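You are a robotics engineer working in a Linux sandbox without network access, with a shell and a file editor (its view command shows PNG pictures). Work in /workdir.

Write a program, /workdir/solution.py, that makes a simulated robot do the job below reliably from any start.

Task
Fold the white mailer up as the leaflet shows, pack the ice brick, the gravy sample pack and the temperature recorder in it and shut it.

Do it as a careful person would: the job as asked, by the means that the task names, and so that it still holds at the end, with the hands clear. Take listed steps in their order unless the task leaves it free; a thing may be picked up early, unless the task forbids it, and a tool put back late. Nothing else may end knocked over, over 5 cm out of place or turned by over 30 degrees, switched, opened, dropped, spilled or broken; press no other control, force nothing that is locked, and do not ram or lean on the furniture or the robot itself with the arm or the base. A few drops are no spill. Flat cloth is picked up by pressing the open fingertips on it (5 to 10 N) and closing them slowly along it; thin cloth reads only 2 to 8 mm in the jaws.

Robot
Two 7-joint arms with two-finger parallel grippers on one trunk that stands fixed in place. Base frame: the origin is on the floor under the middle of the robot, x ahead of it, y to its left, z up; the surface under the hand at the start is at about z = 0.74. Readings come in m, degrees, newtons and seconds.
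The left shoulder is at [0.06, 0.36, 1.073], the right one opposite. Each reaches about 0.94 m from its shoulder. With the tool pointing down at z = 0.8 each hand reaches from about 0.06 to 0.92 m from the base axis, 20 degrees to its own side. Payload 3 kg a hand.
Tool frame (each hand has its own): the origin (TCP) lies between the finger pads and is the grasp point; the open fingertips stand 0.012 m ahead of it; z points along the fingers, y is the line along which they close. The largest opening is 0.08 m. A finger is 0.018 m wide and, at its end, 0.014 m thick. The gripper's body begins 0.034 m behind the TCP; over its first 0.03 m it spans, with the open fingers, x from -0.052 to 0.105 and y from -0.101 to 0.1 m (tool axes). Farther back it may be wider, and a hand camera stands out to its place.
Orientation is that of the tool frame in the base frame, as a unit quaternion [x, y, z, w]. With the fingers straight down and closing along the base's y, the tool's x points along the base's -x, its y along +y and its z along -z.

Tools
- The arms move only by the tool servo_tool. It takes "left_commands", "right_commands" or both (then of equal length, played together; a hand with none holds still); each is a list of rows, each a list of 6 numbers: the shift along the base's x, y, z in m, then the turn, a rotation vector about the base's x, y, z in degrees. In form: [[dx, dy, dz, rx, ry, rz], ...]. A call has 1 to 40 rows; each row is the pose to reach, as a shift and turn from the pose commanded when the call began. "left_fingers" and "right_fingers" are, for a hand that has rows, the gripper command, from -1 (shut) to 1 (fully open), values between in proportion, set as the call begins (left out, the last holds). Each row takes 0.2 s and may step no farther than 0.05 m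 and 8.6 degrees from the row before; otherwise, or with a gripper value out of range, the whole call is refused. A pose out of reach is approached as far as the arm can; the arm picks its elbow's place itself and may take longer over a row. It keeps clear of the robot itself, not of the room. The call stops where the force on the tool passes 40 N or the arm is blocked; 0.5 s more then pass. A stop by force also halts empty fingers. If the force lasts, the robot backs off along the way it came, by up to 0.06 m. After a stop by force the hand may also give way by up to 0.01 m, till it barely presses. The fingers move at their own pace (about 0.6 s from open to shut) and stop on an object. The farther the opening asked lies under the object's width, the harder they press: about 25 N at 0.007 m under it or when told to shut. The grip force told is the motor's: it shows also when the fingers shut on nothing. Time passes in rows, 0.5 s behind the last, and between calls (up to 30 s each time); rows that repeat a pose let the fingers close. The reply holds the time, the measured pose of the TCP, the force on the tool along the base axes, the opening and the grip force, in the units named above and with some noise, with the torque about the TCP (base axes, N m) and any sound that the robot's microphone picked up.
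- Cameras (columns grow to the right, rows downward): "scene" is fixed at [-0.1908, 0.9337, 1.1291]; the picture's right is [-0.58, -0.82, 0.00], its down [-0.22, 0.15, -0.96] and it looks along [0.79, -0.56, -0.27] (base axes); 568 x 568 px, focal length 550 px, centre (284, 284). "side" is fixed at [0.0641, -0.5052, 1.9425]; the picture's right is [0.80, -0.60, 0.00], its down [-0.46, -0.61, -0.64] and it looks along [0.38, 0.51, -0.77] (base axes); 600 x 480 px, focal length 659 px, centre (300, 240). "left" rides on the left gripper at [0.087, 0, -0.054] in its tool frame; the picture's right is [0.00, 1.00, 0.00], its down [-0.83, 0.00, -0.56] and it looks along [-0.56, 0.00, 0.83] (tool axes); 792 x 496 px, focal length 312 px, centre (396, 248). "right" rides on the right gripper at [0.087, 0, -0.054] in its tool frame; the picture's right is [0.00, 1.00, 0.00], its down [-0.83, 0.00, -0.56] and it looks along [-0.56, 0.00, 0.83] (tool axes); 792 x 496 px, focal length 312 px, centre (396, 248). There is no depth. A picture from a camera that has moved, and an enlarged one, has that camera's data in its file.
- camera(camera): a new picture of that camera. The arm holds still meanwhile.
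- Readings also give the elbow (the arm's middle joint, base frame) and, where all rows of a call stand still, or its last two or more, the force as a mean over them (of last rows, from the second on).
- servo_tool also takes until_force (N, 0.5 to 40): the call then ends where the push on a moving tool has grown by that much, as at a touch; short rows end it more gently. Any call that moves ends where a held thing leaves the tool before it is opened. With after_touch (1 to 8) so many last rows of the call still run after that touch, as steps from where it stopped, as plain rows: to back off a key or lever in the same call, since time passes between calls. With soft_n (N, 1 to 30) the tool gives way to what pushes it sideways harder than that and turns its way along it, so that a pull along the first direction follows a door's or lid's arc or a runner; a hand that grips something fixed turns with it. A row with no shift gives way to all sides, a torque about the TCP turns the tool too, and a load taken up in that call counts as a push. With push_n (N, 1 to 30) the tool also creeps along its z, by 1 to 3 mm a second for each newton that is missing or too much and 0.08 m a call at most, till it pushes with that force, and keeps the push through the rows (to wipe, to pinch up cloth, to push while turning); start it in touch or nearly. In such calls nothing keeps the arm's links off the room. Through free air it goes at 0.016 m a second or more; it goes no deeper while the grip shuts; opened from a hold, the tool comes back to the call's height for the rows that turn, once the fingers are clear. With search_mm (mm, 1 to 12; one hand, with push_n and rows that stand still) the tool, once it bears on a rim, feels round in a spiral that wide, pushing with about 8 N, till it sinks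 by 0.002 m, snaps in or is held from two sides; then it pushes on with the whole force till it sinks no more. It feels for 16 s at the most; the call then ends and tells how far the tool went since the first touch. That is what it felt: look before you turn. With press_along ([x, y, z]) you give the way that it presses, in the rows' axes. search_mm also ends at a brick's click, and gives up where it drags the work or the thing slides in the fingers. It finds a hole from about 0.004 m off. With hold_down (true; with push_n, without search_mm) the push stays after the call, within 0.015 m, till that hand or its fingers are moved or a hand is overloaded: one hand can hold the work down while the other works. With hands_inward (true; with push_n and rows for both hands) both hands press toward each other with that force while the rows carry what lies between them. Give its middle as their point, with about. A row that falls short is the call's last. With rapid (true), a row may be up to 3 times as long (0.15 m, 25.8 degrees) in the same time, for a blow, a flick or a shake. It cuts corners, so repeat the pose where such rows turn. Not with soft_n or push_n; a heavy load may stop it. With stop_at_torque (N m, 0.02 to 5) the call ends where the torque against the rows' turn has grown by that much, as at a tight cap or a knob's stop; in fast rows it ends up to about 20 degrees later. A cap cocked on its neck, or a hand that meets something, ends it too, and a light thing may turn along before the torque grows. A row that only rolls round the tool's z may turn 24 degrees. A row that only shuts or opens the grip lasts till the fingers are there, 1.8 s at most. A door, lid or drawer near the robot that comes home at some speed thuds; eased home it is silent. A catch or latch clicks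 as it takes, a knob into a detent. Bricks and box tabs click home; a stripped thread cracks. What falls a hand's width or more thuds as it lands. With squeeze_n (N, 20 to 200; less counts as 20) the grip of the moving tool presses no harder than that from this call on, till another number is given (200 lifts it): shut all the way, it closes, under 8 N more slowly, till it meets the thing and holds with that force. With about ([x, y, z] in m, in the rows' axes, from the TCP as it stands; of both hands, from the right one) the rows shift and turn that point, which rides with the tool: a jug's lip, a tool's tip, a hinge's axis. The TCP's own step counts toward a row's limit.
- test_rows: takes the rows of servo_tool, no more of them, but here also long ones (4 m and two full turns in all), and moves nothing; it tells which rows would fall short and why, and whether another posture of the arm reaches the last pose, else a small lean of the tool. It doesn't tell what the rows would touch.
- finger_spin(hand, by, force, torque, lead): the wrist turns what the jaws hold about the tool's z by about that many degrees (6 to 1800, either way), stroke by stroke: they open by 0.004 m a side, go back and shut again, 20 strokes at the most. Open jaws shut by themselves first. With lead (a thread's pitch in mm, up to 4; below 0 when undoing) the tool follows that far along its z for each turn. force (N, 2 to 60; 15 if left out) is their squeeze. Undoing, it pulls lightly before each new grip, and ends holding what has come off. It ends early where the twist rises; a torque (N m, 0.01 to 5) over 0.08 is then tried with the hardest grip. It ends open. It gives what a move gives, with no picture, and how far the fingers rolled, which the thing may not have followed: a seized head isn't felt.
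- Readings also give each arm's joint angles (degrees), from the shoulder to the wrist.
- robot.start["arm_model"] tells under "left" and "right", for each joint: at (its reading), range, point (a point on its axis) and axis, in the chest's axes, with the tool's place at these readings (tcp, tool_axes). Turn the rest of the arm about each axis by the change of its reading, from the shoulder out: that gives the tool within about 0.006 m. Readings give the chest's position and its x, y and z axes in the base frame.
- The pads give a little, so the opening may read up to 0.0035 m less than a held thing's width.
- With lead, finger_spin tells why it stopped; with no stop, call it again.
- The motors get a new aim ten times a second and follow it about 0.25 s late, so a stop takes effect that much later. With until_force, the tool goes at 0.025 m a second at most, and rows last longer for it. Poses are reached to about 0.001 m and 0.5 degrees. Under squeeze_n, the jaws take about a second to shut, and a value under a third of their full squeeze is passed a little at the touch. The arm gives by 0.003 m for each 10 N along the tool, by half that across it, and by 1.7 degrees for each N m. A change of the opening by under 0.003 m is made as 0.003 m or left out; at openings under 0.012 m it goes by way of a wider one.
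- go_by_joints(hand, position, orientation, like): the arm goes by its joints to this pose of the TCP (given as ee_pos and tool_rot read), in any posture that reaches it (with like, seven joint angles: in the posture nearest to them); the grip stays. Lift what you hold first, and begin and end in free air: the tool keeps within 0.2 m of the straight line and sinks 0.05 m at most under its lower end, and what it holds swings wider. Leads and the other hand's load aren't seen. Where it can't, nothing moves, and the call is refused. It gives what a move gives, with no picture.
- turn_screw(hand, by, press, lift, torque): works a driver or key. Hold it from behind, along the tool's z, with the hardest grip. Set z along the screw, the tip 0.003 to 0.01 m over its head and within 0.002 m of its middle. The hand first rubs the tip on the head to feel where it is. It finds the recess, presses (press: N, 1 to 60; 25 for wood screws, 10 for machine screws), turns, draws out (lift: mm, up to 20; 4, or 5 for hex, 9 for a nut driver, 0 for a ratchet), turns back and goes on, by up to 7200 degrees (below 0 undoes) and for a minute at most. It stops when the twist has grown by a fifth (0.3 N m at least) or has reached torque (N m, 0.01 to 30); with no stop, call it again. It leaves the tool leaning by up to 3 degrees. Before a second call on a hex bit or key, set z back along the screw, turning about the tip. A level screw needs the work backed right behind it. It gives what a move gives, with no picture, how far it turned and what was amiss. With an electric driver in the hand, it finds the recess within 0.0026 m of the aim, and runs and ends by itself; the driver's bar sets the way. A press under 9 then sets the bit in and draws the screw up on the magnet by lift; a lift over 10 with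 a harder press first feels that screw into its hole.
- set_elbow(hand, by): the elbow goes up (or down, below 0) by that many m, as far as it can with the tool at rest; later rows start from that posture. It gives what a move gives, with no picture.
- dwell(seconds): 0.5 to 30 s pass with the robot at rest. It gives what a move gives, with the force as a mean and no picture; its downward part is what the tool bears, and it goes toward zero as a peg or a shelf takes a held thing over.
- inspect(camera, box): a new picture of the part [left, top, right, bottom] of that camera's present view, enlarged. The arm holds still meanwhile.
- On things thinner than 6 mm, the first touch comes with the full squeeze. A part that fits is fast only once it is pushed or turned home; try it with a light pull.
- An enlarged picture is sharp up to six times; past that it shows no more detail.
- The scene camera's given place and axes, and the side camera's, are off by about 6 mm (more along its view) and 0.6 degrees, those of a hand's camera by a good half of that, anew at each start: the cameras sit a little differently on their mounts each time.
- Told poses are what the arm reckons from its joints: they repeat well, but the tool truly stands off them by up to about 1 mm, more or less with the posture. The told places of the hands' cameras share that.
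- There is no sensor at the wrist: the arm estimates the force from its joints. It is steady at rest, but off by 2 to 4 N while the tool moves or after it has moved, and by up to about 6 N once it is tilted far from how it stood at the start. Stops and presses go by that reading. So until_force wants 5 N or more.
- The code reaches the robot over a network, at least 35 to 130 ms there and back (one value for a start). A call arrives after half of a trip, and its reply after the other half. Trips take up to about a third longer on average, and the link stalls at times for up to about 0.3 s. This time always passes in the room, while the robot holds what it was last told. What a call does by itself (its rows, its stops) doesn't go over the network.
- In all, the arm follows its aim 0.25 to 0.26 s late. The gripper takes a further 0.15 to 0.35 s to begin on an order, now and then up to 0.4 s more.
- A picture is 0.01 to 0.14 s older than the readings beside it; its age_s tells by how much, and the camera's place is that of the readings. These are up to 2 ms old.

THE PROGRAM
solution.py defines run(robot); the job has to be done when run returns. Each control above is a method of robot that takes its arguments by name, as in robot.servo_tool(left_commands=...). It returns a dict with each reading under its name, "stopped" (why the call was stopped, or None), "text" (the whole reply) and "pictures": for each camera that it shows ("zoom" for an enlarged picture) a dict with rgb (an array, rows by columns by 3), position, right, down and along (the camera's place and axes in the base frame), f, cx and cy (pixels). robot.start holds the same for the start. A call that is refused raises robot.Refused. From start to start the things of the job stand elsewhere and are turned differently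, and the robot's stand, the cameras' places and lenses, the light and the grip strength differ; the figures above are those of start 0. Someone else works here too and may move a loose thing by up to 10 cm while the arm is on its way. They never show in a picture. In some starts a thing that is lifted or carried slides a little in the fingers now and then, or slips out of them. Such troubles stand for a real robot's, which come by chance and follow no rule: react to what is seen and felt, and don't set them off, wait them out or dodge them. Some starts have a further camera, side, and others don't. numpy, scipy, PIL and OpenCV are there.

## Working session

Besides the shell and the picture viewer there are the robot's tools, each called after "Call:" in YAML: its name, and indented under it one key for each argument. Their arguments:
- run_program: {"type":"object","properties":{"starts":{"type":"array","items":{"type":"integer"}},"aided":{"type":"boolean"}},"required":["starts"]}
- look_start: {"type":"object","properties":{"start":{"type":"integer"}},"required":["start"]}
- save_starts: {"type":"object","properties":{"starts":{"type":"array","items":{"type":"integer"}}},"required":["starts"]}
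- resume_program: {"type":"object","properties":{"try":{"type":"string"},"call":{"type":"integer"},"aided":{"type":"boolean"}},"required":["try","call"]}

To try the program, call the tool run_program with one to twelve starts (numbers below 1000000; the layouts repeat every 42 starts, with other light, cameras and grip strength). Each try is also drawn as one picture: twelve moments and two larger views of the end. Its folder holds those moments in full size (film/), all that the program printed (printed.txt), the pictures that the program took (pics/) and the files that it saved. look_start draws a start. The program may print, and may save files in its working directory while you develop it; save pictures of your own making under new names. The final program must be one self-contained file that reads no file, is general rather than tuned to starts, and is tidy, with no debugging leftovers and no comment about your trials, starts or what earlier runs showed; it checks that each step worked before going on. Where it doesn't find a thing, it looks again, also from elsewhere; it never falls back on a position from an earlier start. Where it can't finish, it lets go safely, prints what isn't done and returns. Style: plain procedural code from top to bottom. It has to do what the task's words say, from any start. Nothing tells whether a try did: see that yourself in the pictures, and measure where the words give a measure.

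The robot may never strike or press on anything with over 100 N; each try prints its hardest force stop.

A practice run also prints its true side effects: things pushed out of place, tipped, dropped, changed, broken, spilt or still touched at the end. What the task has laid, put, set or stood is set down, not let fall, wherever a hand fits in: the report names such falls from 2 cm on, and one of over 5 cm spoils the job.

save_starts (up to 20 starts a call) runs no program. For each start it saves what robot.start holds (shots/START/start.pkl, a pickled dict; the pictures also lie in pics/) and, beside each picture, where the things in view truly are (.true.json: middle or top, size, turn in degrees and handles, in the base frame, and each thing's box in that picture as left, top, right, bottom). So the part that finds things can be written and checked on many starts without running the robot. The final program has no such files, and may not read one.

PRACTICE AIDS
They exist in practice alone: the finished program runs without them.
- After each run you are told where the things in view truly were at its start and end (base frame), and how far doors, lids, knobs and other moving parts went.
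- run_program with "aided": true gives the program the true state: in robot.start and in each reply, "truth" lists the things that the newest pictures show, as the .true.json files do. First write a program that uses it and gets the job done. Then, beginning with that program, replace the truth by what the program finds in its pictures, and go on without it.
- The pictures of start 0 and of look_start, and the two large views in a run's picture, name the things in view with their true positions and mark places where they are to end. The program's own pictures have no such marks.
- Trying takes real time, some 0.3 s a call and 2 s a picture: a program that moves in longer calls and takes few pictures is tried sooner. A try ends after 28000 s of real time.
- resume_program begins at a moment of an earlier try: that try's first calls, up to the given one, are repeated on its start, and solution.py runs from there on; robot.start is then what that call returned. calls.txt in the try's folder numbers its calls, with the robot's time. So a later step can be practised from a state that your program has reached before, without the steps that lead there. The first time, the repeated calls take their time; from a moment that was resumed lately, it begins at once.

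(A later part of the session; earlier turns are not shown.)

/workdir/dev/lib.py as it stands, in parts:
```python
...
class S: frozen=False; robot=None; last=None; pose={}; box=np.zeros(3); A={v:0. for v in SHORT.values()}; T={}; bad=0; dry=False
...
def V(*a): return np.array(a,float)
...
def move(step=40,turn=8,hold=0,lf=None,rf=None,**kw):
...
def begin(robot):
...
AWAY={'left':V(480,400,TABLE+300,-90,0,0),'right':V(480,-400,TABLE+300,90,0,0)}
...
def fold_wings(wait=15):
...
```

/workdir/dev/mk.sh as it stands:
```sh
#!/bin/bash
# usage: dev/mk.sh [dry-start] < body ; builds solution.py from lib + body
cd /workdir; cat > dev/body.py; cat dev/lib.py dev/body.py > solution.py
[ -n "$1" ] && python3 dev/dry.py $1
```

```bash
cd /workdir && cat dev/lib.py
```

```text
import numpy as np
from scipy.spatial.transform import Rotation as Rot
np.set_printoptions(precision=1,suppress=True,linewidth=200)
DOWN=Rot.from_quat([0,1,0,0]); HANDS=('left','right'); TABLE=740.
SHORT={'left outer wall':'Lo','left wall top':'Lt','left inner wall':'Li','right outer wall':'Ro','right wall top':'Rt','right inner wall':'Ri','front wall':'F','back wall':'B','lid':'lid','tuck flap':'tuck','left front ear':'LFe','left back ear':'LBe','right front ear':'RFe','right back ear':'RBe','left lid wing':'Lw','right lid wing':'Rw'}
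class S: frozen=False; robot=None; last=None; pose={}; box=np.zeros(3); A={v:0. for v in SHORT.values()}; T={}; bad=0; dry=False
def chk(tag,**ang): pass
def V(*a): return np.array(a,float)
def cs(a): return V(np.cos(np.radians(a)),np.sin(np.radians(a)))
def rot2(a): c,s=cs(a); return np.array([[c,-s],[s,c]])
def wrap(a,mid=0): return (a-mid+180)%360-180+mid
def rotation(q): return Rot.from_rotvec([q[4],q[5],0],degrees=True)*Rot.from_euler('z',q[3],degrees=True)*DOWN
def yaw_mid(h,p): return np.degrees(np.arctan2(p[1]-(360 if h=='left' else -360),p[0]-60))+(-45 if h=='left' else 45)
def measured(h):
    p=np.array(S.last[h+'_ee_pos'])*1000; R=Rot.from_quat(S.last[h+'_tool_rot'])*DOWN.inv()
    u=R.apply([0,0,1]); ax=np.cross([0,0,1],u); n=np.linalg.norm(ax)
    t=ax/max(n,1e-9)*np.degrees(np.arctan2(n,u[2]))
    yaw=(Rot.from_rotvec(t,degrees=True).inv()*R).as_rotvec(degrees=True)[2]
    return V(*p,wrap(yaw,S.pose[h][3] if h in S.pose else yaw_mid(h,p)),t[0],t[1])
def P(h,x,y,z,cam,lean=0,to=0,at=(0,0,0)):
    """box-frame pose; cam = direction of the camera side, lean = tilt of the wrist toward direction `to`; at = tool point placed there"""
    xy=S.box[:2]+rot2(S.box[2])@V(x,y)
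    q=V(*xy,TABLE+z,wrap(S.box[2]+cam+180,yaw_mid(h,xy)),*(lean*cs(S.box[2]+to+90)))
    q[:3]-=rotation(q).apply(at)
    return q
def up(h,d): return S.pose[h]+V(0,0,d,0,0,0)
def shift(h,x,y,z=0): return S.pose[h]+V(*(rot2(S.box[2])@V(x,y)),z,0,0,0)
def move(step=40,turn=8,hold=0,lf=None,rf=None,**kw):
    ways={h:np.atleast_2d(kw.pop(h)) for h in HANDS if h in kw}
    cur={h:S.pose[h] for h in ways}; seq={h:[] for h in ways}
    for k in range(max(len(w) for w in ways.values())):
        nxt={h:w[min(k,len(w)-1)] for h,w in ways.items()}
        n=max(1,*(int(np.ceil(max(np.linalg.norm((nxt[h]-cur[h])[:3])/step,np.linalg.norm((nxt[h]-cur[h])[3:])/turn)-1e-6)) for h in ways))
        for h in ways: seq[h]+=[cur[h]+(nxt[h]-cur[h])*i/n for i in range(1,n+1)]
        cur=nxt
    for h in ways: seq[h]+=[seq[h][-1]]*hold
    for a in range(0,len(seq[h]),40):
        args=dict(kw)
        for h in ways:
            R0=rotation(S.pose[h]).inv()
            args[h+'_commands']=[[float(x) for x in (*((q-S.pose[h])[:3]/1000),*(rotation(q)*R0).as_rotvec(degrees=True))] for q in seq[h][a:a+40]]
        if lf is not None: args['left_fingers']=lf
        if rf is not None: args['right_fingers']=rf
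        S.last=S.robot.servo_tool(**args)
        for h in ways: S.pose[h]=seq[h][a:a+40][-1]
        for h in ways: print(h,*S.pose[h].round(1),'|',*np.round(S.last[h+'_joint angles'],1),file=S.jf)
        extra=[l for l in S.last['text'].split('\n') if not l.startswith(('time_s','left_','right_','chest','left joints','right joints','stopped in','stops so far'))]
        if extra: print('  text:',str(extra).replace('out of reach, approached as far as the arm can','OOR')[:170])
        short=[h for h in ways if h+' hand out of reach' in S.last['text']]
        if short: print('  joints',S.last['left_joint angles'],S.last['right_joint angles'])
        if S.last['stopped'] or short:
            if S.last['stopped']: print('  stopped:',S.last['stopped'][:75],'of',len(seq[h]),*(st(k) for k in HANDS))
            for h in (HANDS if S.last['stopped'] and 'limit' in S.last['stopped'] else ways if S.last['stopped'] else short): S.pose[h]=measured(h)
            S.bad+=bool(short)
            if S.bad>2: raise SystemExit
            return False
    return True
def go(h,way,gap=None,**kw):
    return move(**{h:way,h[0]+'f':None if gap is None else gap/40-1},**kw)
def dwell(t): S.last=S.robot.dwell(seconds=t)
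def other(h): return HANDS[h=='left']
def st(h):
    m=measured(h); b=rot2(-S.box[2])
    return f"{h[0]} box{V(*(b@(m[:2]-S.box[:2])),m[2]-TABLE)} e{(m-S.pose[h])[:3]} F{np.array(S.last[h+'_contact_force'])} g{S.last[h+'_finger_gap']*1000:.1f}"
def truth(tag='',cam=None,box=None,hands=()):
    if cam: S.last={**S.last,**(S.robot.camera(camera=cam) if box is None else S.robot.inspect(camera=cam,box=box))}
    o=''
    for t in S.last.get('truth',[]):
        n=t['name'].replace('white mailer ',''); S.T[n]=t
        if n in SHORT:
            S.A[SHORT[n]]=t['now']; o+=f" {SHORT[n]}={t['now']:.0f}" if abs(t['now'])>1.5 else ''
        if n=='white mailer':
            b=V(t['centre'][0]*1000,t['centre'][1]*1000,wrap(t['yaw']+90,S.box[2])); d=rot2(-S.box[2])@(b-S.box)[:2]
            if S.frozen: o=f" d({d[0]:.0f},{d[1]:.0f},{t['centre'][2]*1000-740:.0f}) th{b[2]:.0f} tilt{t['tilt']}"+o
            else: S.box=b; o=f" M({b[0]:.0f},{b[1]:.0f},{t['centre'][2]*1000-740:.0f}) th{b[2]:.0f} tilt{t['tilt']}"+o
    if tag: print(f"[{tag}]",o,*(st(h) for h in hands))
def zoom(cam,x=0,y=0,z=0,r=150,tag='zoom'):
    c=S.robot.start['pictures'][cam] if cam in S.robot.start.get('pictures',{}) else CAMS[cam]
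    d=V(*(S.box[:2]+rot2(S.box[2])@V(x,y)),TABLE+z)/1000-c['position']; w=d@c['along']
    u,v,k=c['cx']+c['f']*(d@c['right'])/w,c['cy']+c['f']*(d@c['down'])/w,c['f']*r/1000/w
    H,W=2*c['cy'],2*c['cx']
    truth(tag,cam,[int(max(0,u-k)),int(max(0,v-k*.8)),int(min(W,u+k)),int(min(H,v+k*.8))])
CAMS={}
def begin(robot):
    import sys
    sys.stdout=open('log.txt','w',buffering=1); S.jf=open('joints.txt','w',buffering=1)
    S.robot=robot; S.last=robot.start; S.pose={}; S.bad=0
    for h in HANDS: S.pose[h]=measured(h)
    for c in('scene','side'):
        if c not in robot.start.get('pictures',{}):
            S.last={**S.last,**robot.camera(camera=c)}; CAMS[c]=S.last['pictures'][c]
    truth('begin')
def travel(h,q,z=150,**kw):
    a=S.pose[h].copy(); b=q.copy(); a[2]=b[2]=max(a[2],b[2],TABLE+z)
    c=q.copy(); c[2]=min(b[2],q[2]+25)
    return go(h,[a,b,c]+[c+(q-c)*t for t in (.4,.7,.9,1)],**kw)
def hold_floor(h,x,y,cam,lean=0,gap=0,depth=4,to=None):
    to=cam if to is None else to
    at=(9*np.sign(lean)*cs(to-cam)[0],0,12)
    travel(h,P(h,x,y,10,cam,lean,to,at),gap=gap); go(h,P(h,x,y,3-depth,cam,lean,to,at),step=2)
def lift_flap(h,hinge,out,L,to=55,z0=-0.7,over=3):
    def tip(r,a,dz=0): c,s=cs(a); return P(h,*(V(*hinge)+cs(out)*(r*c-over-min(a,30)*.05)),dz+r*s,out,at=(-9,0,12))
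    travel(h,tip(L+over+5,0,6),gap=0); go(h,tip(L+over+5,0,z0),step=1.5); print('  down',st(h))
    go(h,tip(L,0,z0),step=1); print('  push',st(h))
    go(h,[tip(L,a) for a in np.linspace(0,8,5)]); truth('  lift8',hands=[h])
    go(h,[tip(L,a) for a in np.linspace(8,to,14)[1:]])
def corner(h,hinge,out,r,a,lean=0):
    c,s=cs(a); return P(h,*(V(*hinge)+cs(out)*(r*c+1.5*s)),1.5+r*s-1.5*c,out,lean,out,at=(-9,0,12))
def pinch(h,hinge,out,r,a,side=1):
    c,s=cs(a); return P(h,*(V(*hinge)+cs(out)*r*c),1.5+r*s,out+90*side,90-a,out)
def park(*hs):
    w={}
    for h in hs:
        k=1 if h=='left' else -1
        a=S.pose[h].copy(); a[2]=max(a[2],TABLE+150)
        w[h]=[a,V(480,70+k*380,TABLE+240,-90*k,0,0)]
    move(**w)

def force(h): return np.array(S.last[h+'_contact_force'],float)
def stand(h,x,y,z,cam,lean,to,gap):
    """pose whose lowest fingertip point is at height z; a single corner is put at (x,y), a pair of fingers astride it"""
    q=P(h,x,y,z,cam,lean,to); c=np.array([rotation(q).apply([a,b*(gap/2+14),12.6]) for a in(-9,9) for b in(-1,1)])
    q[:3]-=c[c[:,2]<c[:,2].min()+.05].mean(0); return q
def press(h,x,y,cam,lean=0,gap=80,n=20,z=3,to=None,via=150,pre=0,toward=180):
    to=cam if to is None else to
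    travel(h,stand(h,x,y,z+8,cam,lean,to,gap),gap=gap,z=via,hold=2); f0=force(h); go(h,stand(h,x,y,z-1.5,cam,lean,to,gap),step=2)
    out=S.pose[h][:2]-V(60,360 if h=='left' else -360); out/=np.linalg.norm(out)
    want=pre*cs(S.box[2]+toward); d=(want-.25*n*out)/26
    go(h,S.pose[h],hold=7,push_n=n,press_along=[*map(float,d),-1]); f1=force(h)-f0
    err=want+f1[:2]
    go(h,S.pose[h]+V(*(err/3),0,0,0,0),step=.7,hold=4,push_n=n,hold_down=True,press_along=[0,0,-1])
    S.info=f'want{-want} f0{f0} f1{f1} f2{force(h)-f0}'
    S.pose[h]=measured(h) if not S.dry else S.pose[h]
def unpress(h):
    go(h,[up(h,12),up(h,30)],step=5,hold=2)
    if not S.dry: S.pose[h]=measured(h)
TIP=12.6
def skew(h,x,y,z,out,lean,gap,side=1):
    """camera toward `out`; inner lower edge of the lower finger at (x,y,z); only one corner is lowest"""
    return P(h,x,y,z+(gap/2+14)*.02,out,np.hypot(lean,1.2),out+side*np.degrees(np.arctan2(1.2,lean)),at=(-9,0,TIP))
def raise_flap(h,name,hinge,out,L,top,gap=30,wait=0,leanmax=40):
    def E(a,depth=0,lean=1.2,over=0,radial=True):
        c,s=cs(a); d=V(L*c+1.5*s,1.5+L*s-1.5*c)-over*(V(c,s) if radial else V(1,0))
        d-=depth*V(np.sin(np.radians(lean)),1)
        return skew(h,*(V(*hinge)+cs(out)*d[0]),d[1],out,lean,gap)
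    travel(h,E(0,-5,over=-7),gap=gap); go(h,E(0,.3,over=-7),step=1.2)
    go(h,E(0,.3,over=5.5),step=1.5); truth(' push',hands=[h])
    go(h,[E(a,.3+a*.02,over=5.5+a*.02) for a in (1.2,2.5,4,6.5,9,12,15,18,21,24,27)],hold=5); truth(' s1',hands=[h])
    go(h,E(26,.7,over=-20),step=4); truth(' rest')
    a0=6 if S.dry else S.A[name]; d0=L*np.sin(np.radians(a0))-1.5
    go(h,[E(a0,d0-4,over=-9),E(a0,d0,over=-6)],step=3)
    lean=lambda a:1.2+(a-a0)*.4
    go(h,[E(a0,d0,1.2,x,False) for x in np.linspace(-5,4,6)]+[E(a,d0,lean(a),4,False) for a in np.linspace(a0,40,10)]+[E(a,d0+(13-d0)*(a-40)/30,lean(a),4*(70-a)/30,False) for a in np.linspace(40,70,8)[1:]])
    C=lambda a: corner(h,hinge,out,L-13,a,lean=min(leanmax,25+(a-70)*.3))
    go(h,[C(a) for a in np.arange(75,top+1,5)],hold=2); chk('top',**{name:top})
    if wait: dwell(wait)
    truth(' top',hands=[h])
    go(h,[C(a) for a in np.arange(top,max(60,top*.45),-10)]); go(h,S.pose[h]+V(*(25*cs(S.box[2]+out)),10,0,0,0),step=15); truth(' rest')
def grip_pose(h,phi,f,y,r=52,dz=0,cam=-90,push=0):
    e=V(58.9,1.5)+(117.8-push)*cs(180-phi); d=180-phi-f; e=e+r*cs(d)
    return P(h,e[0],y,e[1]+dz,cam,90-d,0)
def carry(h,pose,goal,via=(),step=25):
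    way=[pose(0),pose(12)]; a=S.box.copy()
    for b in (*via,goal):
        b=V(*b)
        for t in np.linspace(0,1,int(abs(b[2]-a[2])/10)+2)[1:]: S.box=a+(b-a)*t; way.append(pose(12))
        a=b
    go(h,way,step=step,turn=6); go(h,pose(0),step=4)
HINGE={'F':('',(-58.9,0),(0,1)),'B':('',(58.9,0),(0,-1)),'lid':('B',(127.9,0),(0,-1)),'tuck':('lid',(242.7,0),(0,-1))}
for s_,k_ in(('L',1),('R',-1)):
    for n_,p_,y_ in(('o','',98.3),('t',s_+'o',167.3),('i',s_+'t',173.8),('Be','B',95),('Fe','F',95),('w','lid',87)): HINGE[s_+n_]=(p_,(0,y_*k_),(k_,0))
def panel(name,A):
    if not name: return np.eye(3),V(0,0,1.5)
    par,p,a=HINGE[name]; R,t=panel(par,A); Q=Rot.from_rotvec(V(*a,0)*A.get(name,0),degrees=True).as_matrix(); p=V(*p,0)
    return R@Q,t+R@(p-Q@p)
def B3(v): return V(*(rot2(S.box[2])@v[:2]),v[2])
def aim(yaw,lean,to): return V(0,0,0,S.box[2]+yaw,*(lean*cs(S.box[2]+to+90)))
def touch(q,name,x,y,A,ys=(-14,14),off=0):
    """pose q moved so that the fingertip (spanning ys) touches the outside of the panel at its flat point x,y"""
    R,t=panel(name,A); n=B3(-R[:,2]); p=V(*S.box[:2],TABLE)+B3(R@V(x,y,0)+t)
    c=rotation(q).apply([[a,b,TIP] for a in(-9,9) for b in ys]); q=q.copy()
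    q[:3]=p-c.mean(0)+n*(1.5+off-((c-c.mean(0))@n).min()); return q
def place(q,x,y,z,at):
    q=q.copy(); q[:3]=V(*S.box[:2],TABLE)+B3(V(x,y,z))-rotation(q).apply(at); return q
def rolled(q,a,y):
    """pose q turned by a about the box's line Y=y on the table"""
    Q=Rot.from_rotvec(B3(V(a,0,0)),degrees=True); o=V(*S.box[:2],TABLE)+B3(V(0,y,0)); return as_pose(o+Q.apply(q[:3]-o),Q*rotation(q),q[3])
def as_pose(p,R,near):
    R=R*DOWN.inv(); u=R.apply([0,0,1]); ax=np.cross([0,0,1],u); n=np.linalg.norm(ax); t=ax/max(n,1e-9)*np.degrees(np.arctan2(n,u[2]))
    return V(*p,wrap((Rot.from_rotvec(t,degrees=True).inv()*R).as_rotvec(degrees=True)[2],near),t[0],t[1])
def fold_ear(h,wall,top=135,wait=6,lean=74):
    k=1 if h=='left' else -1; name='LR'[k<0]+wall+'e'; sx=1 if wall=='B' else -1; q=aim(90*k,lean,90*k)
    def T(a,off=0):
        e=np.interp(a,[0,90,135],[38,36,31]); A={**S.A,name:a}
        a,b=(touch(q,name,sx*x,k*(95+e),A,off=off) for x in(90,110)); z=TABLE+47+TIP*np.cos(np.radians(lean))
        return a+(b-a)*(z-a[2])/(b[2]-a[2])
    out=V(*B3(V(0,k*50,5)),0,0,0)
    go(h,[T(0,14)+out,T(0,14)],gap=0,step=25); chk('pre'+name)
    go(h,[T(b) for b in np.linspace(0,top,13)],step=10,hold=1); chk(name,**{name:top})
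    dwell(wait); zoom('side',0,0,40,160,name); 
    go(h,[T(b) for b in np.linspace(top,70,5)]+[T(70)+out*1.8],step=15); S.A[name]=80
AWAY={'left':V(480,400,TABLE+300,-90,0,0),'right':V(480,-400,TABLE+300,90,0,0)}
def Gp(h,p,f,r=54,**k):
    s=1 if h=='left' else -1; return grip_pose(h,p,f,70*s,r,cam=90*s,**k)
def fold_back_wall():
    L,R=HANDS; G=lambda *a,**k: Gp(L,*a,**k)
    carry(L,lambda z:G(0,88,dz=z*.6+.7),(520,160,-50)); S.frozen=True
    press(R,225,0,-50,lean=22,n=26,gap=80,pre=2)
    PH=[0,15,30,45,60,75,90,100]; FF=[102,97,85,70,55,38,23,15]
    H=lambda p: G(p,np.interp(p,PH,FF),push=np.interp(p,[0,15,45,90],[0,1.5,2,1.5]))
    go(L,[G(0,x,dz=.7) for x in np.linspace(88,102,4)]+[H(x) for x in np.linspace(0,100,21)],step=10,turn=5,hold=2); truth('flip1',hands=[L,R])
    dwell(6)
    go(L,[H(x) for x in np.linspace(95,65,7)],step=15,hold=2)
    unpress(R); go(R,[shift(R,80,-60,40),AWAY[R]])
    carry(L,lambda z:G(62,55,dz=z*.6+.7),(500,140,45))
    PH=[62,70,80,90,100,115,130,140]; FF=[55,75,75,65,55,36,18,9]
    H=lambda p: G(p,np.interp(p,PH,FF),dz=-np.interp(p,[62,80,120,140],[0,2,2,1.5]))
    go(L,[H(x) for x in np.linspace(62,130,16)],step=10,turn=5,hold=2); truth(130,hands=[L])
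    for p in (135,140,143): go(L,H(p),step=4,hold=2); truth(p,hands=[L])
    dwell(25); truth('held',hands=[L])
    go(L,[G(x,np.interp(x,[0,100,140],[85,40,9]),dz=.7) for x in np.r_[135:9:-5,6,3,1.5,0]],step=15,hold=2); truth('down',hands=[L])
def raise_side(h,hold,X=-5):
    k=1 if h=='left' else -1; q=aim(0,38,90*k); o=other(h)
    E=lambda u,z: place(q,X,k*u,z,(0,40*k,TIP))
    C=lambda a: E(*(V(98.3,1.5)+122*cs(a)+1.5*cs(a-90)))
    move(**{h:[E(262,60),E(262,20)],o:[rolled(hold,k*a,-98*k) for a in(3,6)],h[0]+'f':1},step=20); go(h,E(262,15),step=3); truth('tilted'); chk('t')
    go(h,E(221,15),step=8); truth('under',hands=[h])
    move(**{h:[C(a) for a in(14,21,28)],o:[rolled(hold,k*a,-98*k) for a in(4,2,0)]},step=15); truth('28')
    go(h,[C(a) for a in np.linspace(28,60,6)],step=15); truth('60')
    go(h,[C(a) for a in np.linspace(60,90,6)],step=12,hold=2); truth('90',hands=[h]); chk('90',**{'LR'[k<0]+'o':90})
    D=lambda s: place(aim(0,38+s*.2,90*k),X,k*(98.3-50*np.sin(np.radians(s))+2),72+50*np.cos(np.radians(s))+s*.08,(0,40*k,TIP))
    go(h,[D(s) for s in np.linspace(0,60,6)],step=12,hold=2); truth('bent',hands=[h])
    dwell(4)
    go(h,[D(30),D(0),E(130,128),E(175,135),E(240,135)],step=15); truth('rest',h)
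def roll_side(h,X=-5,g=46):
    k=1 if h=='left' else -1; n='LR'[k<0]
    O=lambda lean,z,g,u=100.3: place(aim(0,lean,90*k),X,k*u,z,(0,k*g/2,TIP))
    go(h,[O(52,90,g,250),O(52,46,g,225)],gap=g,step=20); chk('pre',**{n+'o':45,n+'t':20,n+'i':20})
    for u,z in((170,46),(135,50),(115,54),(100.3,56)):
        go(h,O(52,z,g,u),step=10,hold=1); truth(f'u{u}',hands=[h])
    for lean,z in((40,55),(28,52),(15,43),(0,31)):
        if not go(h,O(lean,z,g),step=5,turn=4,hold=1): return
        truth(f'z{z}',hands=[h])
    truth('',h)
    for gg in (37,29,22,15,0):
        if not go(h,O(0,31,max(gg,10)),gap=gg,step=2,hold=3): return
        truth(f'g{gg}',hands=[h])
    dwell(3); go(h,O(0,31,10),gap=30,hold=3); truth('open'); go(h,up(h,70),step=15); truth('off',h)
def Bp(b,y=0,off=0,gap=50):
    r=np.interp(b,[65,118],[165,56]); q=aim(0,90-np.clip(b-63,2,84),0)
    return touch(q,'B',58.9+r,y,{'B':b},ys=(-gap/2-14,gap/2+14),off=off)
def push_back_wall(top=150,wait=15):
    L,R=HANDS; G=lambda *a,**k: Gp(L,*a,**k)
    go(L,[G(x,np.interp(x,[0,65],[88,50]),dz=.7) for x in np.r_[60:9:-5,6,3,1.5,0]],step=15,hold=2); zoom('side',0,0,40,200,'down')
    carry(L,lambda z:G(0,88,dz=z*.6+.7),(525,140,-65))
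    go(L,[G(0,x,dz=.7) for x in (95,102,108)],hold=2); dwell(5); go(L,[G(0,x,dz=.7) for x in (95,86,80)]); go(L,G(0,80,dz=.7),gap=80,hold=4); go(L,up(L,60),step=20)
    S.frozen=False; zoom('side',0,0,40,200,'free'); S.frozen=True
    press(L,0,205,90,lean=15,n=20,gap=80,via=230)
    b0=50 if S.dry else S.A['B']-6
    q=Bp(b0,40); go(R,[q+V(*B3(V(75,-30,30)),0,0,0),q+V(*B3(V(30,0,0)),0,0,0),q],gap=50,step=25); chk('b0',B=b0)
    for a,b in((b0,90),(90,120),(120,138)):
        go(R,[Bp(x,40) for x in np.linspace(a,b,7)],step=12,hold=1); truth(b,hands=[R]); chk(b,B=b)
    for b in (143,148,153,158,163,168):
        go(R,Bp(138,40)+V(*B3(V(-.3,0,-1)*(b-138)*.9),0,0,0),step=2,hold=3); truth(b,hands=[R])
        if S.A['B']>=top-1: break
    dwell(wait); zoom('side',0,0,40,200,'held')
    go(R,[Bp(x,40) for x in np.linspace(138,75,10)],step=12); go(R,shift(R,70,0),step=25); zoom('side',0,0,40,200,'rest')
    unpress(L); go(L,up(L,100)); dwell(10); zoom('side',0,0,40,200,'rest')
def swing_ear(h,wall,top=95,lean=74,z=44):
    k=1 if h=='left' else -1; name='LR'[k<0]+wall+'e'; sx=1 if wall=='B' else -1; d=90*k-12*k*sx; q=aim(d,lean,d)
    def T(a,off=0):
        A={**S.A,name:a}
        a,b=(touch(q,name,sx*x,k*(95+38),A,off=off) for x in(90,110))
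        return a+(b-a)*(TABLE+z+TIP*np.cos(np.radians(lean))-a[2])/(b[2]-a[2])
    out=V(*B3(V(0,k*50,5)),0,0,0); a0=min(0,S.A[name])
    go(h,[T(a0,14)+out,T(a0,14)],gap=0,step=25); chk('pre'+name)
    go(h,[T(b) for b in np.linspace(a0,top,10)],step=10,hold=5); chk(name,**{name:top}); truth(name)
    go(h,[T(b) for b in np.linspace(top,50,4)]+[T(50)+out],step=15); S.A[name]=50
def set_ears(h,top=150,wait=15,lean=74,z=42,g=56):
    k=1 if h=='left' else -1; n='LR'[k<0]; q=aim(90*k,lean,90*k)
    E=lambda u: place(q,0,k*u,z,(0,0,TIP)); deep=95-(58.9-g/2-14)/np.tan(np.radians(180-top))+1.5/np.sin(np.radians(top))+2.5
    go(h,[E(160)],gap=g,step=25,hold=2); go(h,E(deep),step=7,hold=1); chk('ears',**{n+'Fe':top,n+'Be':top}); truth('ears',h,hands=[h])
    dwell(wait); go(h,E(170),step=15); truth('ears rest',h)
def repinch(h,f=80):
    travel(h,Gp(h,0,f,r=95)+V(*B3(V(-5,0,0)),0,0,0),gap=80,z=170); go(h,Gp(h,0,f,dz=0),step=12); go(h,Gp(h,0,f,dz=0),gap=0,hold=5); truth('pinch',hands=[h])
def nudge(h,top=91):
    k=1 if h=='left' else -1; q=aim(90*k,74,90*k)
    N=lambda b,y=72: touch(q,'tuck',280,y*k,{'B':b})
    go(h,N(70,160),gap=0,step=30); go(h,N(70),step=25)
    go(h,[N(b) for b in np.linspace(70,top,6)],step=15,hold=3); go(h,[N(b) for b in np.linspace(top,80,5)]+[N(78,160)],step=10); truth('nudged',h)
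def roll_side(h,X=-5,g=46):
    k=1 if h=='left' else -1; n='LR'[k<0]
    O=lambda lean,z,g,u=100.3: place(aim(0,lean,90*k),X,k*u,z,(0,k*g/2,TIP))
    go(h,[O(52,150,g,260),O(52,90,g,250),O(52,46,g,225)],gap=g,step=25); chk('pre',**{n+'o':45,n+'t':20,n+'i':20})
    go(h,[O(52,z,g,u) for u,z in((170,46),(135,50),(115,54),(100.3,56))],step=10,hold=1); truth('up',h,hands=[h])
    go(h,[O(lean,z,g) for lean,z in((40,55),(28,52),(15,43),(0,35))],step=5,turn=4,hold=1); truth('z',h,hands=[h])
    for gg in (34,24,16):
        go(h,O(0,34,gg),gap=gg,step=2,hold=3); truth(f'g{gg}',h,hands=[h])
    go(h,O(0,32,10),gap=0,hold=5); truth('shut',h,hands=[h])
    for i in range(8):
        if S.last[h+'_finger_gap']<.0098 or S.dry: break
        dwell(5); truth('creep',h,hands=[h])
    if not S.dry: m=measured(h); q=S.pose[h].copy(); q[:2]+=(m-q)[:2]*1.5; go(h,q)
    q=S.pose[h].copy(); q[2]=TABLE+44
    for gg in (9.5,9.0,10,9.3,9.7,0,12,9.5):
        go(h,q,gap=gg,hold=4); go(h,q+V(0,0,-11,0,0,0),step=1.5,hold=3); c='click' in S.last['text']; truth(f'g{gg}',h,hands=[h])
        if c or S.dry: break
    go(h,q,gap=50,hold=4); truth('open',h); go(h,up(h,70),step=15); truth('off',h)
GR={'left':54,'right':54}
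def Gp(h,p,f,r=None,**k):
    s=1 if h=='left' else -1; return grip_pose(h,p,f,70*s,r or GR[h],cam=90*s,**k)
def seat(h):
    go(h,Gp(h,0,88,dz=0)); go(h,Gp(h,0,88,dz=-2),step=.7,hold=3); print('seat',st(h))
    if not S.dry: GR[h]=measured(h)[2]-TABLE-1.5
    go(h,Gp(h,0,88,dz=.7))
def hand_over(h):
    o=other(h); k=1 if h=='left' else -1; go(h,shift(h,0,60*k,20)); go(h,Gp(h,0,88,r=130)+V(*B3(V(0,80*k,0)),0,0,0)); travel(h,Gp(h,0,88,r=100),gap=40,z=130); go(h,Gp(h,0,88),step=12); go(h,S.pose[h],gap=0,hold=5); truth('pinch',hands=[h])
    go(o,S.pose[o],gap=40,hold=4); go(o,up(o,110),step=25); seat(h)
def do_side(h):
    k=1 if h=='left' else -1; o=other(h); side=lambda u,z: place(aim(90*k,74,90*k),0,k*u,z,(0,0,TIP))
    go(h,[side(260,160),side(220,60)])
    swing_ear(h,'B'); swing_ear(h,'F'); set_ears(h,top=148)
    go(h,[shift(h,0,60*k,90),place(aim(0,38,90*k),-5,262*k,100,(0,40*k,TIP))],gap=80)
    raise_side(h,Gp(o,0,88,dz=.7)); roll_side(h)
ITEMS={'ice brick':(109,52,17),'gravy sample pack':(85,52,17),'temperature recorder':(72,36,16)}
def pack(name,y,zb,h='right'):
    t=S.T[name]; Lg,W,H=ITEMS[name]; c=np.array(t['centre'])*1000; yaw=wrap(2*t['yaw'])/2
    q=V(c[0],c[1],TABLE+H-9+TIP,yaw,0,0)
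    travel(h,q,gap=80,z=140); f0=force(h); go(h,q,gap=0,hold=6,squeeze_n=20); go(h,up(h,110),step=20,hold=3); truth('lift',h,hands=[h]); print('weight',force(h)-f0)
    x=1.5 if Lg>100 else 5; z=max(39,zb+H-9+TIP+1)
    go(h,[P(h,-20,-275,125,180),P(h,-20,y,125,180)],step=30); go(h,[P(h,x-2,y,100,180),P(h,x-2,y,z+10,180),P(h,x-2,y,z,180)],step=12,hold=2); truth('in',h,hands=[h])
    if Lg>100: go(h,P(h,x+4,y,z,180),step=1.5,hold=2); truth('back',hands=[h])
    go(h,S.pose[h],gap=W+9,hold=5); go(h,[shift(h,-5,0,5),shift(h,-10,0,90)],step=20); truth('out',h); go(h,P(h,-20,-275,130,180))
    if not S.dry: c=np.array(S.T[name]['centre'])*1000; print(name,rot2(-S.box[2])@(c[:2]-S.box[:2]),c[2]-TABLE,S.T[name]['yaw'])

def Wp(h,a,off=0,lean=80):
    k=1 if h=='left' else -1; d=90*k-10*k
    return touch(aim(d,lean,d),'LR'[k<0]+'w',190,k*(87+np.interp(a,[0,90],[50,42])),{**S.A,'LR'[k<0]+'w':a},off=off)
def fold_wings(wait=15):
    K={'left':1,'right':-1}; both=lambda f: {h:f(h,K[h]) for h in HANDS}
    out=lambda k,d: V(*B3(V(0,k*d,0)),0,0,0)
    move(**both(lambda h,k:[Wp(h,0,14)+out(k,70)+V(0,0,60,0,0,0),Wp(h,0,14)+out(k,60),Wp(h,0,14)]),lf=-1,rf=-1,step=25); chk('w0')
    for h in HANDS:
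        go(h,[Wp(h,a) for a in np.linspace(0,95,10)],step=10,hold=5); zoom('side',0,0,80,200,'swing'); chk('w',**{'LR'[K[h]<0]+'w':95})
        go(h,[Wp(h,a) for a in np.linspace(95,55,4)]+[Wp(h,55)+out(K[h],45)],step=15); S.A['LR'[K[h]<0]+'w']=50
    xl=58.9+125/np.tan(np.radians(S.A['B']))+1.5
    J=lambda h,k,u,g: place(aim(90*k,82,90*k),xl+2-g/2,k*u,128,(0,0,TIP))
    move(**both(lambda h,k:[J(h,k,165,44)]),lf=.1,rf=.1,step=20,hold=2); chk('j0')
    move(**both(lambda h,k:[J(h,k,58,44)]),step=8,hold=1); zoom('side',0,0,80,200,'in'); chk('j1',Lw=125,Rw=125)
    move(**both(lambda h,k:[J(h,k,58,19)]),lf=16/40-1,rf=16/40-1,step=4,hold=4); zoom('side',0,0,80,200,'shut'); print(st('left'),st('right'))
    dwell(wait)
    move(**both(lambda h,k:[J(h,k,58,44)]),lf=.1,rf=.1,step=4,hold=4)
    move(**both(lambda h,k:[J(h,k,150,44)]),step=15); zoom('side',0,0,80,200,'wings')
def fold_tuck(h='right',top=112,wait=10):
    k=1 if h=='left' else -1; q0=aim(90*k,90,90*k); R,t=panel('lid',S.A); o=V(*S.box[:2],TABLE)+B3(R@V(242.7,k*70,0)+t); l=S.A['B']+S.A['lid']
    def T(a):
        Q=Rot.from_rotvec(B3(V(0,-(l-90+a),0)),degrees=True); return as_pose(o+Q.apply([0,0,42]),Q*rotation(q0),q0[3])
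    return T
```

```bash
cd /workdir && cat dev/body.py; cat dev/dry.py; cat dev/ev.py; cat dev/model.py; cat dev/last.sh
```

```text
def run(robot):
    begin(robot); L,R=HANDS; S.frozen=True; S.box=V(545,-30,0)
    q=P(L,-5,94,45,180); go(L,q,gap=40,step=20); go(L,q+V(0,0,-14,0,0,0),step=2,hold=5); truth('press',L,hands=[L]); go(L,[up(L,90),AWAY[L]])
    carry(R,lambda z:Gp(R,0,88,dz=z*.6+.7),(545,80,0)); go(R,S.pose[R],gap=40,hold=4); go(R,[up(R,70),shift(R,0,-150,100)])
    S.frozen=False; truth('free','side'); S.frozen=True
    pack('temperature recorder' if 0 else 'ice brick',28,3); pack('gravy sample pack',-28,3); pack('temperature recorder',0,20)
    go(R,AWAY[R]); zoom('side',0,0,40,200,'packed')
import numpy as np,sys,pickle,json,importlib.util
sys.path.insert(0,'/workdir/dev')
from kin import fk,ik
from arm import caps,segd,NAMES,frame
import model
from scipy.spatial.transform import Rotation as Rot
G=np.array([60,30,50,25,44,6,19,17,80,-83,80,-44,104,85,83,-76,-52,53,56.]); CFG={'left':(-1,-3),'right':(1,-3)}
def parts(gap):
    g=gap/2; I=np.eye(3); ry=lambda a:Rot.from_euler('y',a,degrees=True).as_matrix(); rx=lambda a:Rot.from_euler('x',a,degrees=True).as_matrix()
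    P={'body':((0,0,-47),(21,101,13),I),'body2':((0,0,-83),(31,101,23),I),'aux':((-42,0,-62),(10,13,18),I),'cam':((87,0,-54),(13,13,15),ry(-34)),
       'strut':((60,0,-83),(34,5,5),ry(-35)),'wrist':((0,0,-180),(42,42,75),I)}
    for s in(1,-1):
        P[f'tip{s}']=((0,s*(g+7),3),(9,7,9),I); P[f'fin{s}']=((0,s*(g+15),-20),(10,6,16),rx(22*s))
    return {k:(np.array(c,float),np.array(h,float),R) for k,(c,h,R) in P.items()}
def samples(P):
    o={}
    for k,(c,h,R) in P.items():
        ax=[np.linspace(-x,x,max(2,int(2*x/14)+1)) for x in h]
        o[k]=np.stack(np.meshgrid(*ax),-1).reshape(-1,3)@R.T+c
    return o
def sdf(P,pts):
    o={}
    for k,(c,h,R) in P.items():
        d=np.abs((pts-c)@R)-h; o[k]=(np.linalg.norm(np.maximum(d,0),axis=1)+np.minimum(d.max(1),0)).min()
    return o
def handhand(a,b):
    best=(1e9,'')
    for (p1,R1,g1),(p2,R2,g2) in((a,b),(b,a)):
        for k,s in samples(parts(g1)).items():
            for k2,d in sdf(parts(g2),(s@R1.T+p1-p2)@R2).items():
                if d<best[0]: best=(d,k+'/'+k2)
    return best
def cardpts(ang,box):
    R0=Rot.from_euler('z',box[2],degrees=True); T=model.frames(ang,(box[0]/1000,box[1]/1000,.74),R0); o={}
    import cv2
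    for n,(_,_,_,poly) in model.PAN.items():
        if n not in CP:
            poly=np.array(poly,float); e=[a+(b-a)*t for a,b in zip(poly,np.roll(poly,1,0)) for t in np.linspace(0,1,int(np.linalg.norm(a-b)/5)+2)]
            g=[(x,y) for x in np.arange(poly[:,0].min(),poly[:,0].max(),7) for y in np.arange(poly[:,1].min(),poly[:,1].max(),7) if cv2.pointPolygonTest(poly.astype(np.float32),(x,y),False)>0]
            CP[n]=np.c_[np.array(e+g),np.zeros(len(e)+len(g))]
        o[n]=CP[n]@T[n][0].T+T[n][1]*1000
    return o
CP={}
def handcard(hand,ang,box,lim=4):
    p,R,g=hand; P=parts(g); out=[]
    for n,pts in cardpts(ang,box).items():
        for k,d in sdf(P,(pts-p)@R).items():
            if d-1.5<lim: out.append(f'{k}/{n}:{d-1.5:.0f}')
    return out
def armarm(ql,qr):
    m=segd(caps('left',ql,G,*CFG['left']),caps('right',qr,G,*CFG['right']))-G[:8,None]-G[None,:8]
    return m.min()-5,NAMES[m.argmin()//8]+'/'+NAMES[m.argmin()%8]
REP={}
class Refused(Exception): pass
class Dry:
    Refused=Refused
    def __init__(s,n):
        s.start=pickle.load(open(f'/workdir/shots/{n}/start.pkl','rb')); st=s.start
        s.q={h:np.array(st[h+'_joint angles']) for h in CFG}; s.p={h:np.array(st[h+'_ee_pos']) for h in CFG}; s.R={h:Rot.from_quat(st[h+'_tool_rot']) for h in CFG}; s.g={h:80 for h in CFG}
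        T={}
        for c in('scene','side','left','right'):
            for t in json.load(open(f'/workdir/shots/{n}/pics/000_{c}.true.json'))['things']: T[t['name']]=t
        st['truth']=[t for t in T.values() if 'now' not in t]; s.n=0
    def rep(s):
        r={'text':'time_s','stopped':None,'pictures':s.start['pictures']}
        for h in CFG: r.update({h+'_ee_pos':s.p[h],h+'_tool_rot':s.R[h].as_quat(),h+'_contact_force':[0,0,0],h+'_finger_gap':s.g[h]/1000,h+'_joint angles':list(s.q[h]),h+'_wrist_torque':[0,0,0]})
        return r
    def camera(s,**k): return s.rep()
    inspect=dwell=camera
    def hand(s,h): return (s.p[h]*1000,s.R[h].as_matrix(),s.g[h])
    def servo_tool(s,**k):
        s.n+=1; hs=[h for h in CFG if h+'_commands' in k]; p0=dict(s.p); R0=dict(s.R); W={}
        def note(key,v,t):
            if key not in W or v<W[key][0]: W[key]=(v,t)
        for h in CFG:
            if h+'_fingers' in k: s.g[h]=(k[h+'_fingers']+1)*40
        N=len(k[hs[0]+'_commands'])
        for i in range(N):
            for h in hs:
                r=k[h+'_commands'][i]; s.p[h]=p0[h]+r[:3]; s.R[h]=Rot.from_rotvec(r[3:],degrees=True)*R0[h]
            if i%3 and i<N-1: continue
            for h in hs:
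                s.q[h],e=ik(h,s.p[h],s.R[h],s.q[h],iters=30)
                if e>1e-3: note(h+' reach',-e*1000,f'row {i} {s.q[h].round()}')
                if abs(s.q[h][5])<20: note(h+' j6',abs(s.q[h][5]),f'row {i} {s.q[h].round()}')
                p,R,g=s.hand(h)
                for n,pts in samples(parts(g)).items():
                    z=(pts@R.T+p)[:,2].min()-740
                    if z<8 and not n.startswith('tip'): note(h+' table',z,n)
            d,t=armarm(s.q['left'],s.q['right'])
            if d<12: note('arm',d,t+f' row {i}/{N}')
            if np.linalg.norm(s.p['left']-s.p['right'])<.27:
                d,t=handhand(s.hand('left'),s.hand('right'))
                if d<12: note('hand',d,t+f' row {i}/{N}')
        if W:
            f=sys._getframe()
            while f.f_code.co_name!='run' and not f.f_code.co_name.startswith(('step','fold_','do_')): f=f.f_back
            D=REP.setdefault(f.f_lineno,{})
            for a,b in W.items():
                if a not in D or b[0]<D[a][0]: D[a]=b
        return s.rep()
if __name__=='__main__':
    import os
    sp=importlib.util.spec_from_file_location('sol','/workdir/solution.py'); m=importlib.util.module_from_spec(sp); sp.loader.exec_module(m)
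    os.chdir('/tmp'); r=Dry(int(sys.argv[1])); m.S.dry=True
    def chk(tag,**ang):
        m.S.A.update(ang)
        if tag=='q': print(armarm(r.q['left'],r.q['right']),r.q['left'].round(),r.q['right'].round(),frame('left',r.q['left'])[2].round(),frame('right',r.q['right'])[2].round(),file=sys.__stdout__); return
        for h in CFG:
            o=handcard(r.hand(h),{k:v for k,v in m.S.A.items()},m.S.box)
            o=[x for x in o if not (x.startswith(('tip','fin')) and '/F:' in x and r.g[h]<1)]
            if o: print('  chk',tag,h,' '.join(o),file=sys.__stdout__)
    m.chk=chk
    m.run(r)
    src=open('/workdir/solution.py').read().split('\n')
    for l,W in REP.items(): print('!!',src[l-1].strip()[:50],{a:(round(b[0]),b[1]) for a,b in W.items()},file=sys.__stdout__)
    print('dry done',r.n,'calls',file=sys.__stdout__)
import sys; sys.path.insert(0,'/workdir/dev')
import numpy as np
from lib import *
from kin import fk,ik,AM
from dry import armarm,handhand,handcard
Q0={'left':np.array([-25,10,0,125,0,35,-70.]),'right':np.array([25,10,0,125,0,35,70.])}
def solve(h,q,q0=None):
    p=q[:3]/1000; R=rotation(q)
    if q0 is None:
        q0=Q0[h].copy(); v=q.copy(); v[3]=yaw_mid(h,q[:2]); v[4:]=0; v[2]=max(v[2],900)
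        q0[0]=np.degrees(np.arctan2(q[1]-(360 if h=='left' else -360),q[0]-60)); q0[6]=0
        for t in (0,.35,.7): w=v+(q-v)*t; q0,e=ik(h,w[:3]/1000,rotation(w),q0,iters=15)
    j,e=ik(h,p,R,q0,iters=30); rg=np.array(AM[h]['range'])
    m=np.minimum(j-rg[:,0],rg[:,1]-j); m[3]=min(m[3],j[3]-35)
    return j,(m.min() if e<1e-3 else -50-e*1000),m.argmin()
def pair(L,R,gl=40,gr=40,hh=False):
    """L,R: lists of poses (or one); returns worst joint margins and clearance"""
    L=np.atleast_2d(L);R=np.atleast_2d(R); jl=jr=None; out=[1e9,1e9,1e9]; w=['','','']
    for i in range(max(len(L),len(R))):
        if i<len(L): jl,ml,kl=solve('left',L[i],jl)
        if i<len(R): jr,mr,kr=solve('right',R[i],jr)
        d,t=armarm(jl,jr)
        if hh:
            a,b=L[min(i,len(L)-1)],R[min(i,len(R)-1)]
            d2,t2=handhand((a[:3],rotation(a).as_matrix(),gl),(b[:3],rotation(b).as_matrix(),gr))
            if d2<d: d,t=d2,t2
        for k,(v,s) in enumerate(((ml,f'j{kl+1}'),(mr,f'j{kr+1}'),(d,t))):
            if v<out[k]: out[k]=v; w[k]=s
    return out,w
def fmt(r): return ' '.join(f'{v:.0f}{s}' for v,s in zip(*r))
if __name__=='__main__': print(AM['left']['range'])
import numpy as np,cv2,json
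from scipy.spatial.transform import Rotation as Rot
from PIL import Image
# panels in flat box coordinates (mm): parent, hinge point, hinge axis (positive = fold up/in), outline
def mir(P): return [(x,-y) for x,y in P][::-1]
def mx(P): return [(-x,y) for x,y in P][::-1]
EAR=[(62,95),(126,95),(124,125),(110,150),(66,150),(62,146)]
WING=[(131,87),(236,87),(216,147),(178,147),(155,129),(141,114),(133,100)]
PAN={'base':(None,None,None,[(-58.9,-98.3),(58.9,-98.3),(58.9,98.3),(-58.9,98.3)]),
 'F':('base',(-58.9,0),(0,1),[(-127.7,-95),(-58.9,-95),(-58.9,95),(-127.7,95)]),
 'B':('base',(58.9,0),(0,-1),[(58.9,-95),(127.9,-95),(127.9,95),(58.9,95)]),
 'lid':('B',(127.9,0),(0,-1),[(127.9,-87),(242.7,-87),(242.7,87),(127.9,87)]),
 'tuck':('lid',(242.7,0),(0,-1),[(242.7,-83.5),(288,-83.5),(300,-78),(305,-66),(305,66),(300,78),(288,83.5),(242.7,83.5)])}
for s,k,m in (('L',1,lambda P:P),('R',-1,mir)):
    PAN[s+'o']=('base',(0,98.3*k),(k,0),m([(-60.5,98.3),(60.5,98.3),(60.5,167.3),(-60.5,167.3)]))
    PAN[s+'t']=(s+'o',(0,167.3*k),(k,0),m([(-56.5,167.3),(56.5,167.3),(56.5,173.8),(-56.5,173.8)]))
    PAN[s+'i']=(s+'t',(0,173.8*k),(k,0),m([(-56.5,173.8),(56.5,173.8),(54,242),(-54,242)]))
    PAN[s+'Be']=('B',(0,95*k),(k,0),m(EAR))
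    PAN[s+'Fe']=('F',(0,95*k),(k,0),m(mx(EAR)))
    PAN[s+'w']=('lid',(0,87*k),(k,0),m(WING))
def frames(ang,C=(0,0,0),R0=None):
    T={'base':(np.eye(3) if R0 is None else R0.as_matrix(),np.array(C,float)+[0,0,0.0015])}
    for n,(par,p,a,_) in PAN.items():
        if par is None: continue
        Q=Rot.from_rotvec(np.array([*a,0.])*np.radians(ang.get(n,0))).as_matrix(); p=np.array([*p,0])/1000
        R,t=T[par]; T[n]=(R@Q,t+R@(p-Q@p))
    return T
def card(ang,C=(0,0,0),R0=None):
    T=frames(ang,C,R0)
    return {n:(np.c_[np.array(PAN[n][3])/1000,np.zeros(len(PAN[n][3]))]@T[n][0].T+T[n][1]) for n in PAN}
def boxp(x,y,z): return np.array([(a,b,c) for a in x for b in y for c in z])/1000
def hand(gap=0):
    g=gap*500
    P={'body':np.r_[boxp((-19,19),(-96,96),(-34,)),boxp((-21,21),(-101,101),(-42,)),boxp((-31,31),(-101,101),(-92,-100)),boxp((-25,25),(-90,90),(-112,))],
       'cam':np.array([(87,0,-54)])/1000+boxp((-13,13),(-13,13),(-15,15))@Rot.from_euler('y',-34,degrees=True).as_matrix().T,
       'strut':np.r_[boxp((28,36),(-5,5),(-108,-98)),boxp((84,92),(-5,5),(-68,-58))],
       'aux':boxp((-52,-34),(-13,13),(-92,-55)),
       'wrist':np.array([(45*np.cos(a),45*np.sin(a),z) for a in np.arange(8)*np.pi/4 for z in(-112,-260)])/1000}
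    for s in (1,-1):
        P[f'tip{s}']=boxp((-9,9),(s*g,s*(g+14)),(-6,12))
        P[f'fin{s}']=np.r_[boxp((-9,9),(s*(g+7),s*(g+14)),(-6,)),boxp((-10.5,10.5),(s*(g+13),s*(g+26)),(-26,-34))]
    return P
def load(f):
    c=json.load(open(f.replace('.png','.json'))); c['rgb']=np.array(Image.open(f).convert('RGB')); return c
def proj(c,P):
    d=P-np.array(c['position']); z=d@np.array(c['along'])
    return np.stack([c['cx']+c['f']*(d@np.array(c['right']))/z, c['cy']+c['f']*(d@np.array(c['down']))/z],-1)
def draw_hand(im,c,p,R,gap,col=(0,255,0)):
    for n,P in hand(gap).items():
        uv=proj(c,R.apply(P)+p)-0.5
        cv2.polylines(im,[(cv2.convexHull(uv.astype(np.float32))*16).astype(np.int32)],True,col,1,cv2.LINE_AA,4)
def draw_card(im,c,ang,C,R0,col=(255,0,0)):
    for n,P in card(ang,C,R0).items():
        cv2.polylines(im,[((proj(c,P)-0.5)*16).astype(np.int32)],True,col,1,cv2.LINE_AA,4)
#!/bin/bash
# montage of the zoom pictures of the last run -> pics/a.png ; usage: last.sh cols width [count]
cd /workdir; d=$(ls -d runs/*|tail -1); python3 dev/mont.py pics/a.png $1 $2 $(ls $d/pics/*_zoom.png | tail -${3:-6})
```

```bash
cd /workdir && cp dev/body.py dev/body_pack.py && dev/mk.sh 3 <<'EOF'
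def run(robot):
    begin(robot); L,R=HANDS; S.frozen=True; S.box=V(545,80,0); S.A.update(F=88,B=88,Lo=90,Lt=90,Li=90,Ro=90,Rt=90,Ri=90,LFe=90,LBe=90,RFe=90,RBe=90)
    move(**AWAY)
    fold_wings()
EOF
cp dev/body_pack.py dev/body.py; cat dev/lib.py dev/body.py > solution.py
```

```text
  chk w left tip-1/Lw:1
  chk w right tip1/Rw:2
  chk j1 left tip-1/lid:2 tip1/Lw:-1
  chk j1 right tip1/lid:2 tip-1/Rw:-0
dry done 11 calls
```

Call:
resume_program:
  try: "064_start3"
  call: 199
  aided: true

```text
start 3: the program ran to its end; ended at 539 s after 47 calls; force stops 0; side effects: none; picture: runs/066_start3/film.png
truly, at the start (base frame, m): white mailer middle [0.541, 0.143, 0.741], turned -26.0 degrees; ice brick middle [0.419, -0.265, 0.748], turned 35.0 degrees; white mailer inside top [0.543, 0.146, 0.743], turned -26.0 degrees; gravy sample pack middle [0.68, -0.27, 0.748], turned -150.0 degrees; temperature recorder middle [0.562, -0.197, 0.748], turned 64.0 degrees; white mailer right back ear middle [0.691, 0.173, 0.741], turned to 0.0 degrees (shut 90.0, open 0.0); white mailer back wall middle [0.582, 0.227, 0.741], turned to -0.0 degrees (shut 90.0, open 0.0); white mailer right lid wing middle [0.723, 0.261, 0.741], turned to 0.0 degrees (shut 90.0, open 0.0); white mailer right outer wall middle [0.661, 0.085, 0.741], turned to -0.0 degrees (shut 90.0, open 0.0); white mailer lid middle [0.622, 0.31, 0.741], turned to -0.0 degrees (shut 90.0, open 0.0); white mailer right wall top middle [0.695, 0.069, 0.741], turned to 0.0 degrees (shut 90.0, open 0.0); white mailer right inner wall middle [0.729, 0.052, 0.741], turned to 0.0 degrees (shut 90.0, open 0.0); white mailer right front ear middle [0.61, 0.007, 0.741], turned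 to -0.0 degrees (shut 90.0, open 0.0); white mailer left back ear middle [0.472, 0.279, 0.741], turned to 0.0 degrees (shut 90.0, open 0.0); white mailer front wall middle [0.501, 0.059, 0.741], turned to 0.0 degrees (shut 90.0, open 0.0); white mailer tuck flap middle [0.66, 0.389, 0.741], turned to -0.0 degrees (shut 90.0, open 0.0)
truly, at the end (base frame, m): white mailer middle [0.551, 0.079, 0.741], turned -91.0 degrees; ice brick middle [0.554, 0.105, 0.751], turned 0.0 degrees; white mailer inside top [0.555, 0.079, 0.743], turned -91.0 degrees; gravy sample pack middle [0.552, 0.05, 0.751], turned 180.0 degrees; temperature recorder middle [0.553, 0.078, 0.768], turned 0.0 degrees; white mailer left lid wing middle [0.612, 0.191, 0.868], turned to 0.2 degrees (shut 90.0, open 0.0); white mailer left wall top middle [0.552, 0.174, 0.811], turned to 88.3 degrees (shut 90.0, open 0.0); white mailer left front ear middle [0.519, 0.175, 0.775], turned to 89.5 degrees (shut 90.0, open 0.0); white mailer left outer wall middle [0.552, 0.178, 0.776], turned to 89.6 degrees (shut 90.0, open 0.0); white mailer left inner wall middle [0.552, 0.17, 0.777], turned to 91.1 degrees (shut 90.0, open 0.0); white mailer tuck flap middle [0.611, 0.078, 0.956], turned to -0.2 degrees (shut 90.0, open 0.0); white mailer left back ear middle [0.585, 0.174, 0.775], turned to 89.5 degrees (shut 90.0, open 0.0); white mailer lid middle [0.61, 0.078, 0.868], turned to 0.5 degrees (shut 90.0, open 0.0); white mailer front wall middle [0.491, 0.08, 0.776], turned to 89.1 degrees (shut 90.0, open 0.0); white mailer right lid wing middle [0.608, -0.035, 0.868], turned to 0.6 degrees (shut 90.0, open 0.0); white mailer back wall middle [0.61, 0.078, 0.776], turned to 89.4 degrees (shut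 90.0, open 0.0)
truly, parts that move: white mailer right back ear turns from 90 (shut) to 0 (open) degrees: 0 at the start, 0 to 89.5 on the way, 89.5 at the end; white mailer back wall turns from 90 (shut) to 0 (open) degrees: -0 at the start, -0 to 89.4 on the way, 89.4 at the end; white mailer right lid wing turns from 90 (shut) to 0 (open) degrees: 0 at the start, 0 to 0.6 on the way, 0.6 at the end; white mailer right outer wall turns from 90 (shut) to 0 (open) degrees: -0 at the start, -0 to 89.6 on the way, 89.6 at the end; white mailer lid turns from 90 (shut) to 0 (open) degrees: -0 at the start, -0 to 0.7 on the way, 0.5 at the end; white mailer right wall top turns from 90 (shut) to 0 (open) degrees: 0 at the start, 0 to 87.6 on the way, 87.5 at the end; white mailer right inner wall turns from 90 (shut) to 0 (open) degrees: 0 at the start, 0 to 91.9 on the way, 91.9 at the end; white mailer right front ear turns from 90 (shut) to 0 (open) degrees: -0 at the start, -0 to 89.5 on the way, 89.5 at the end
```

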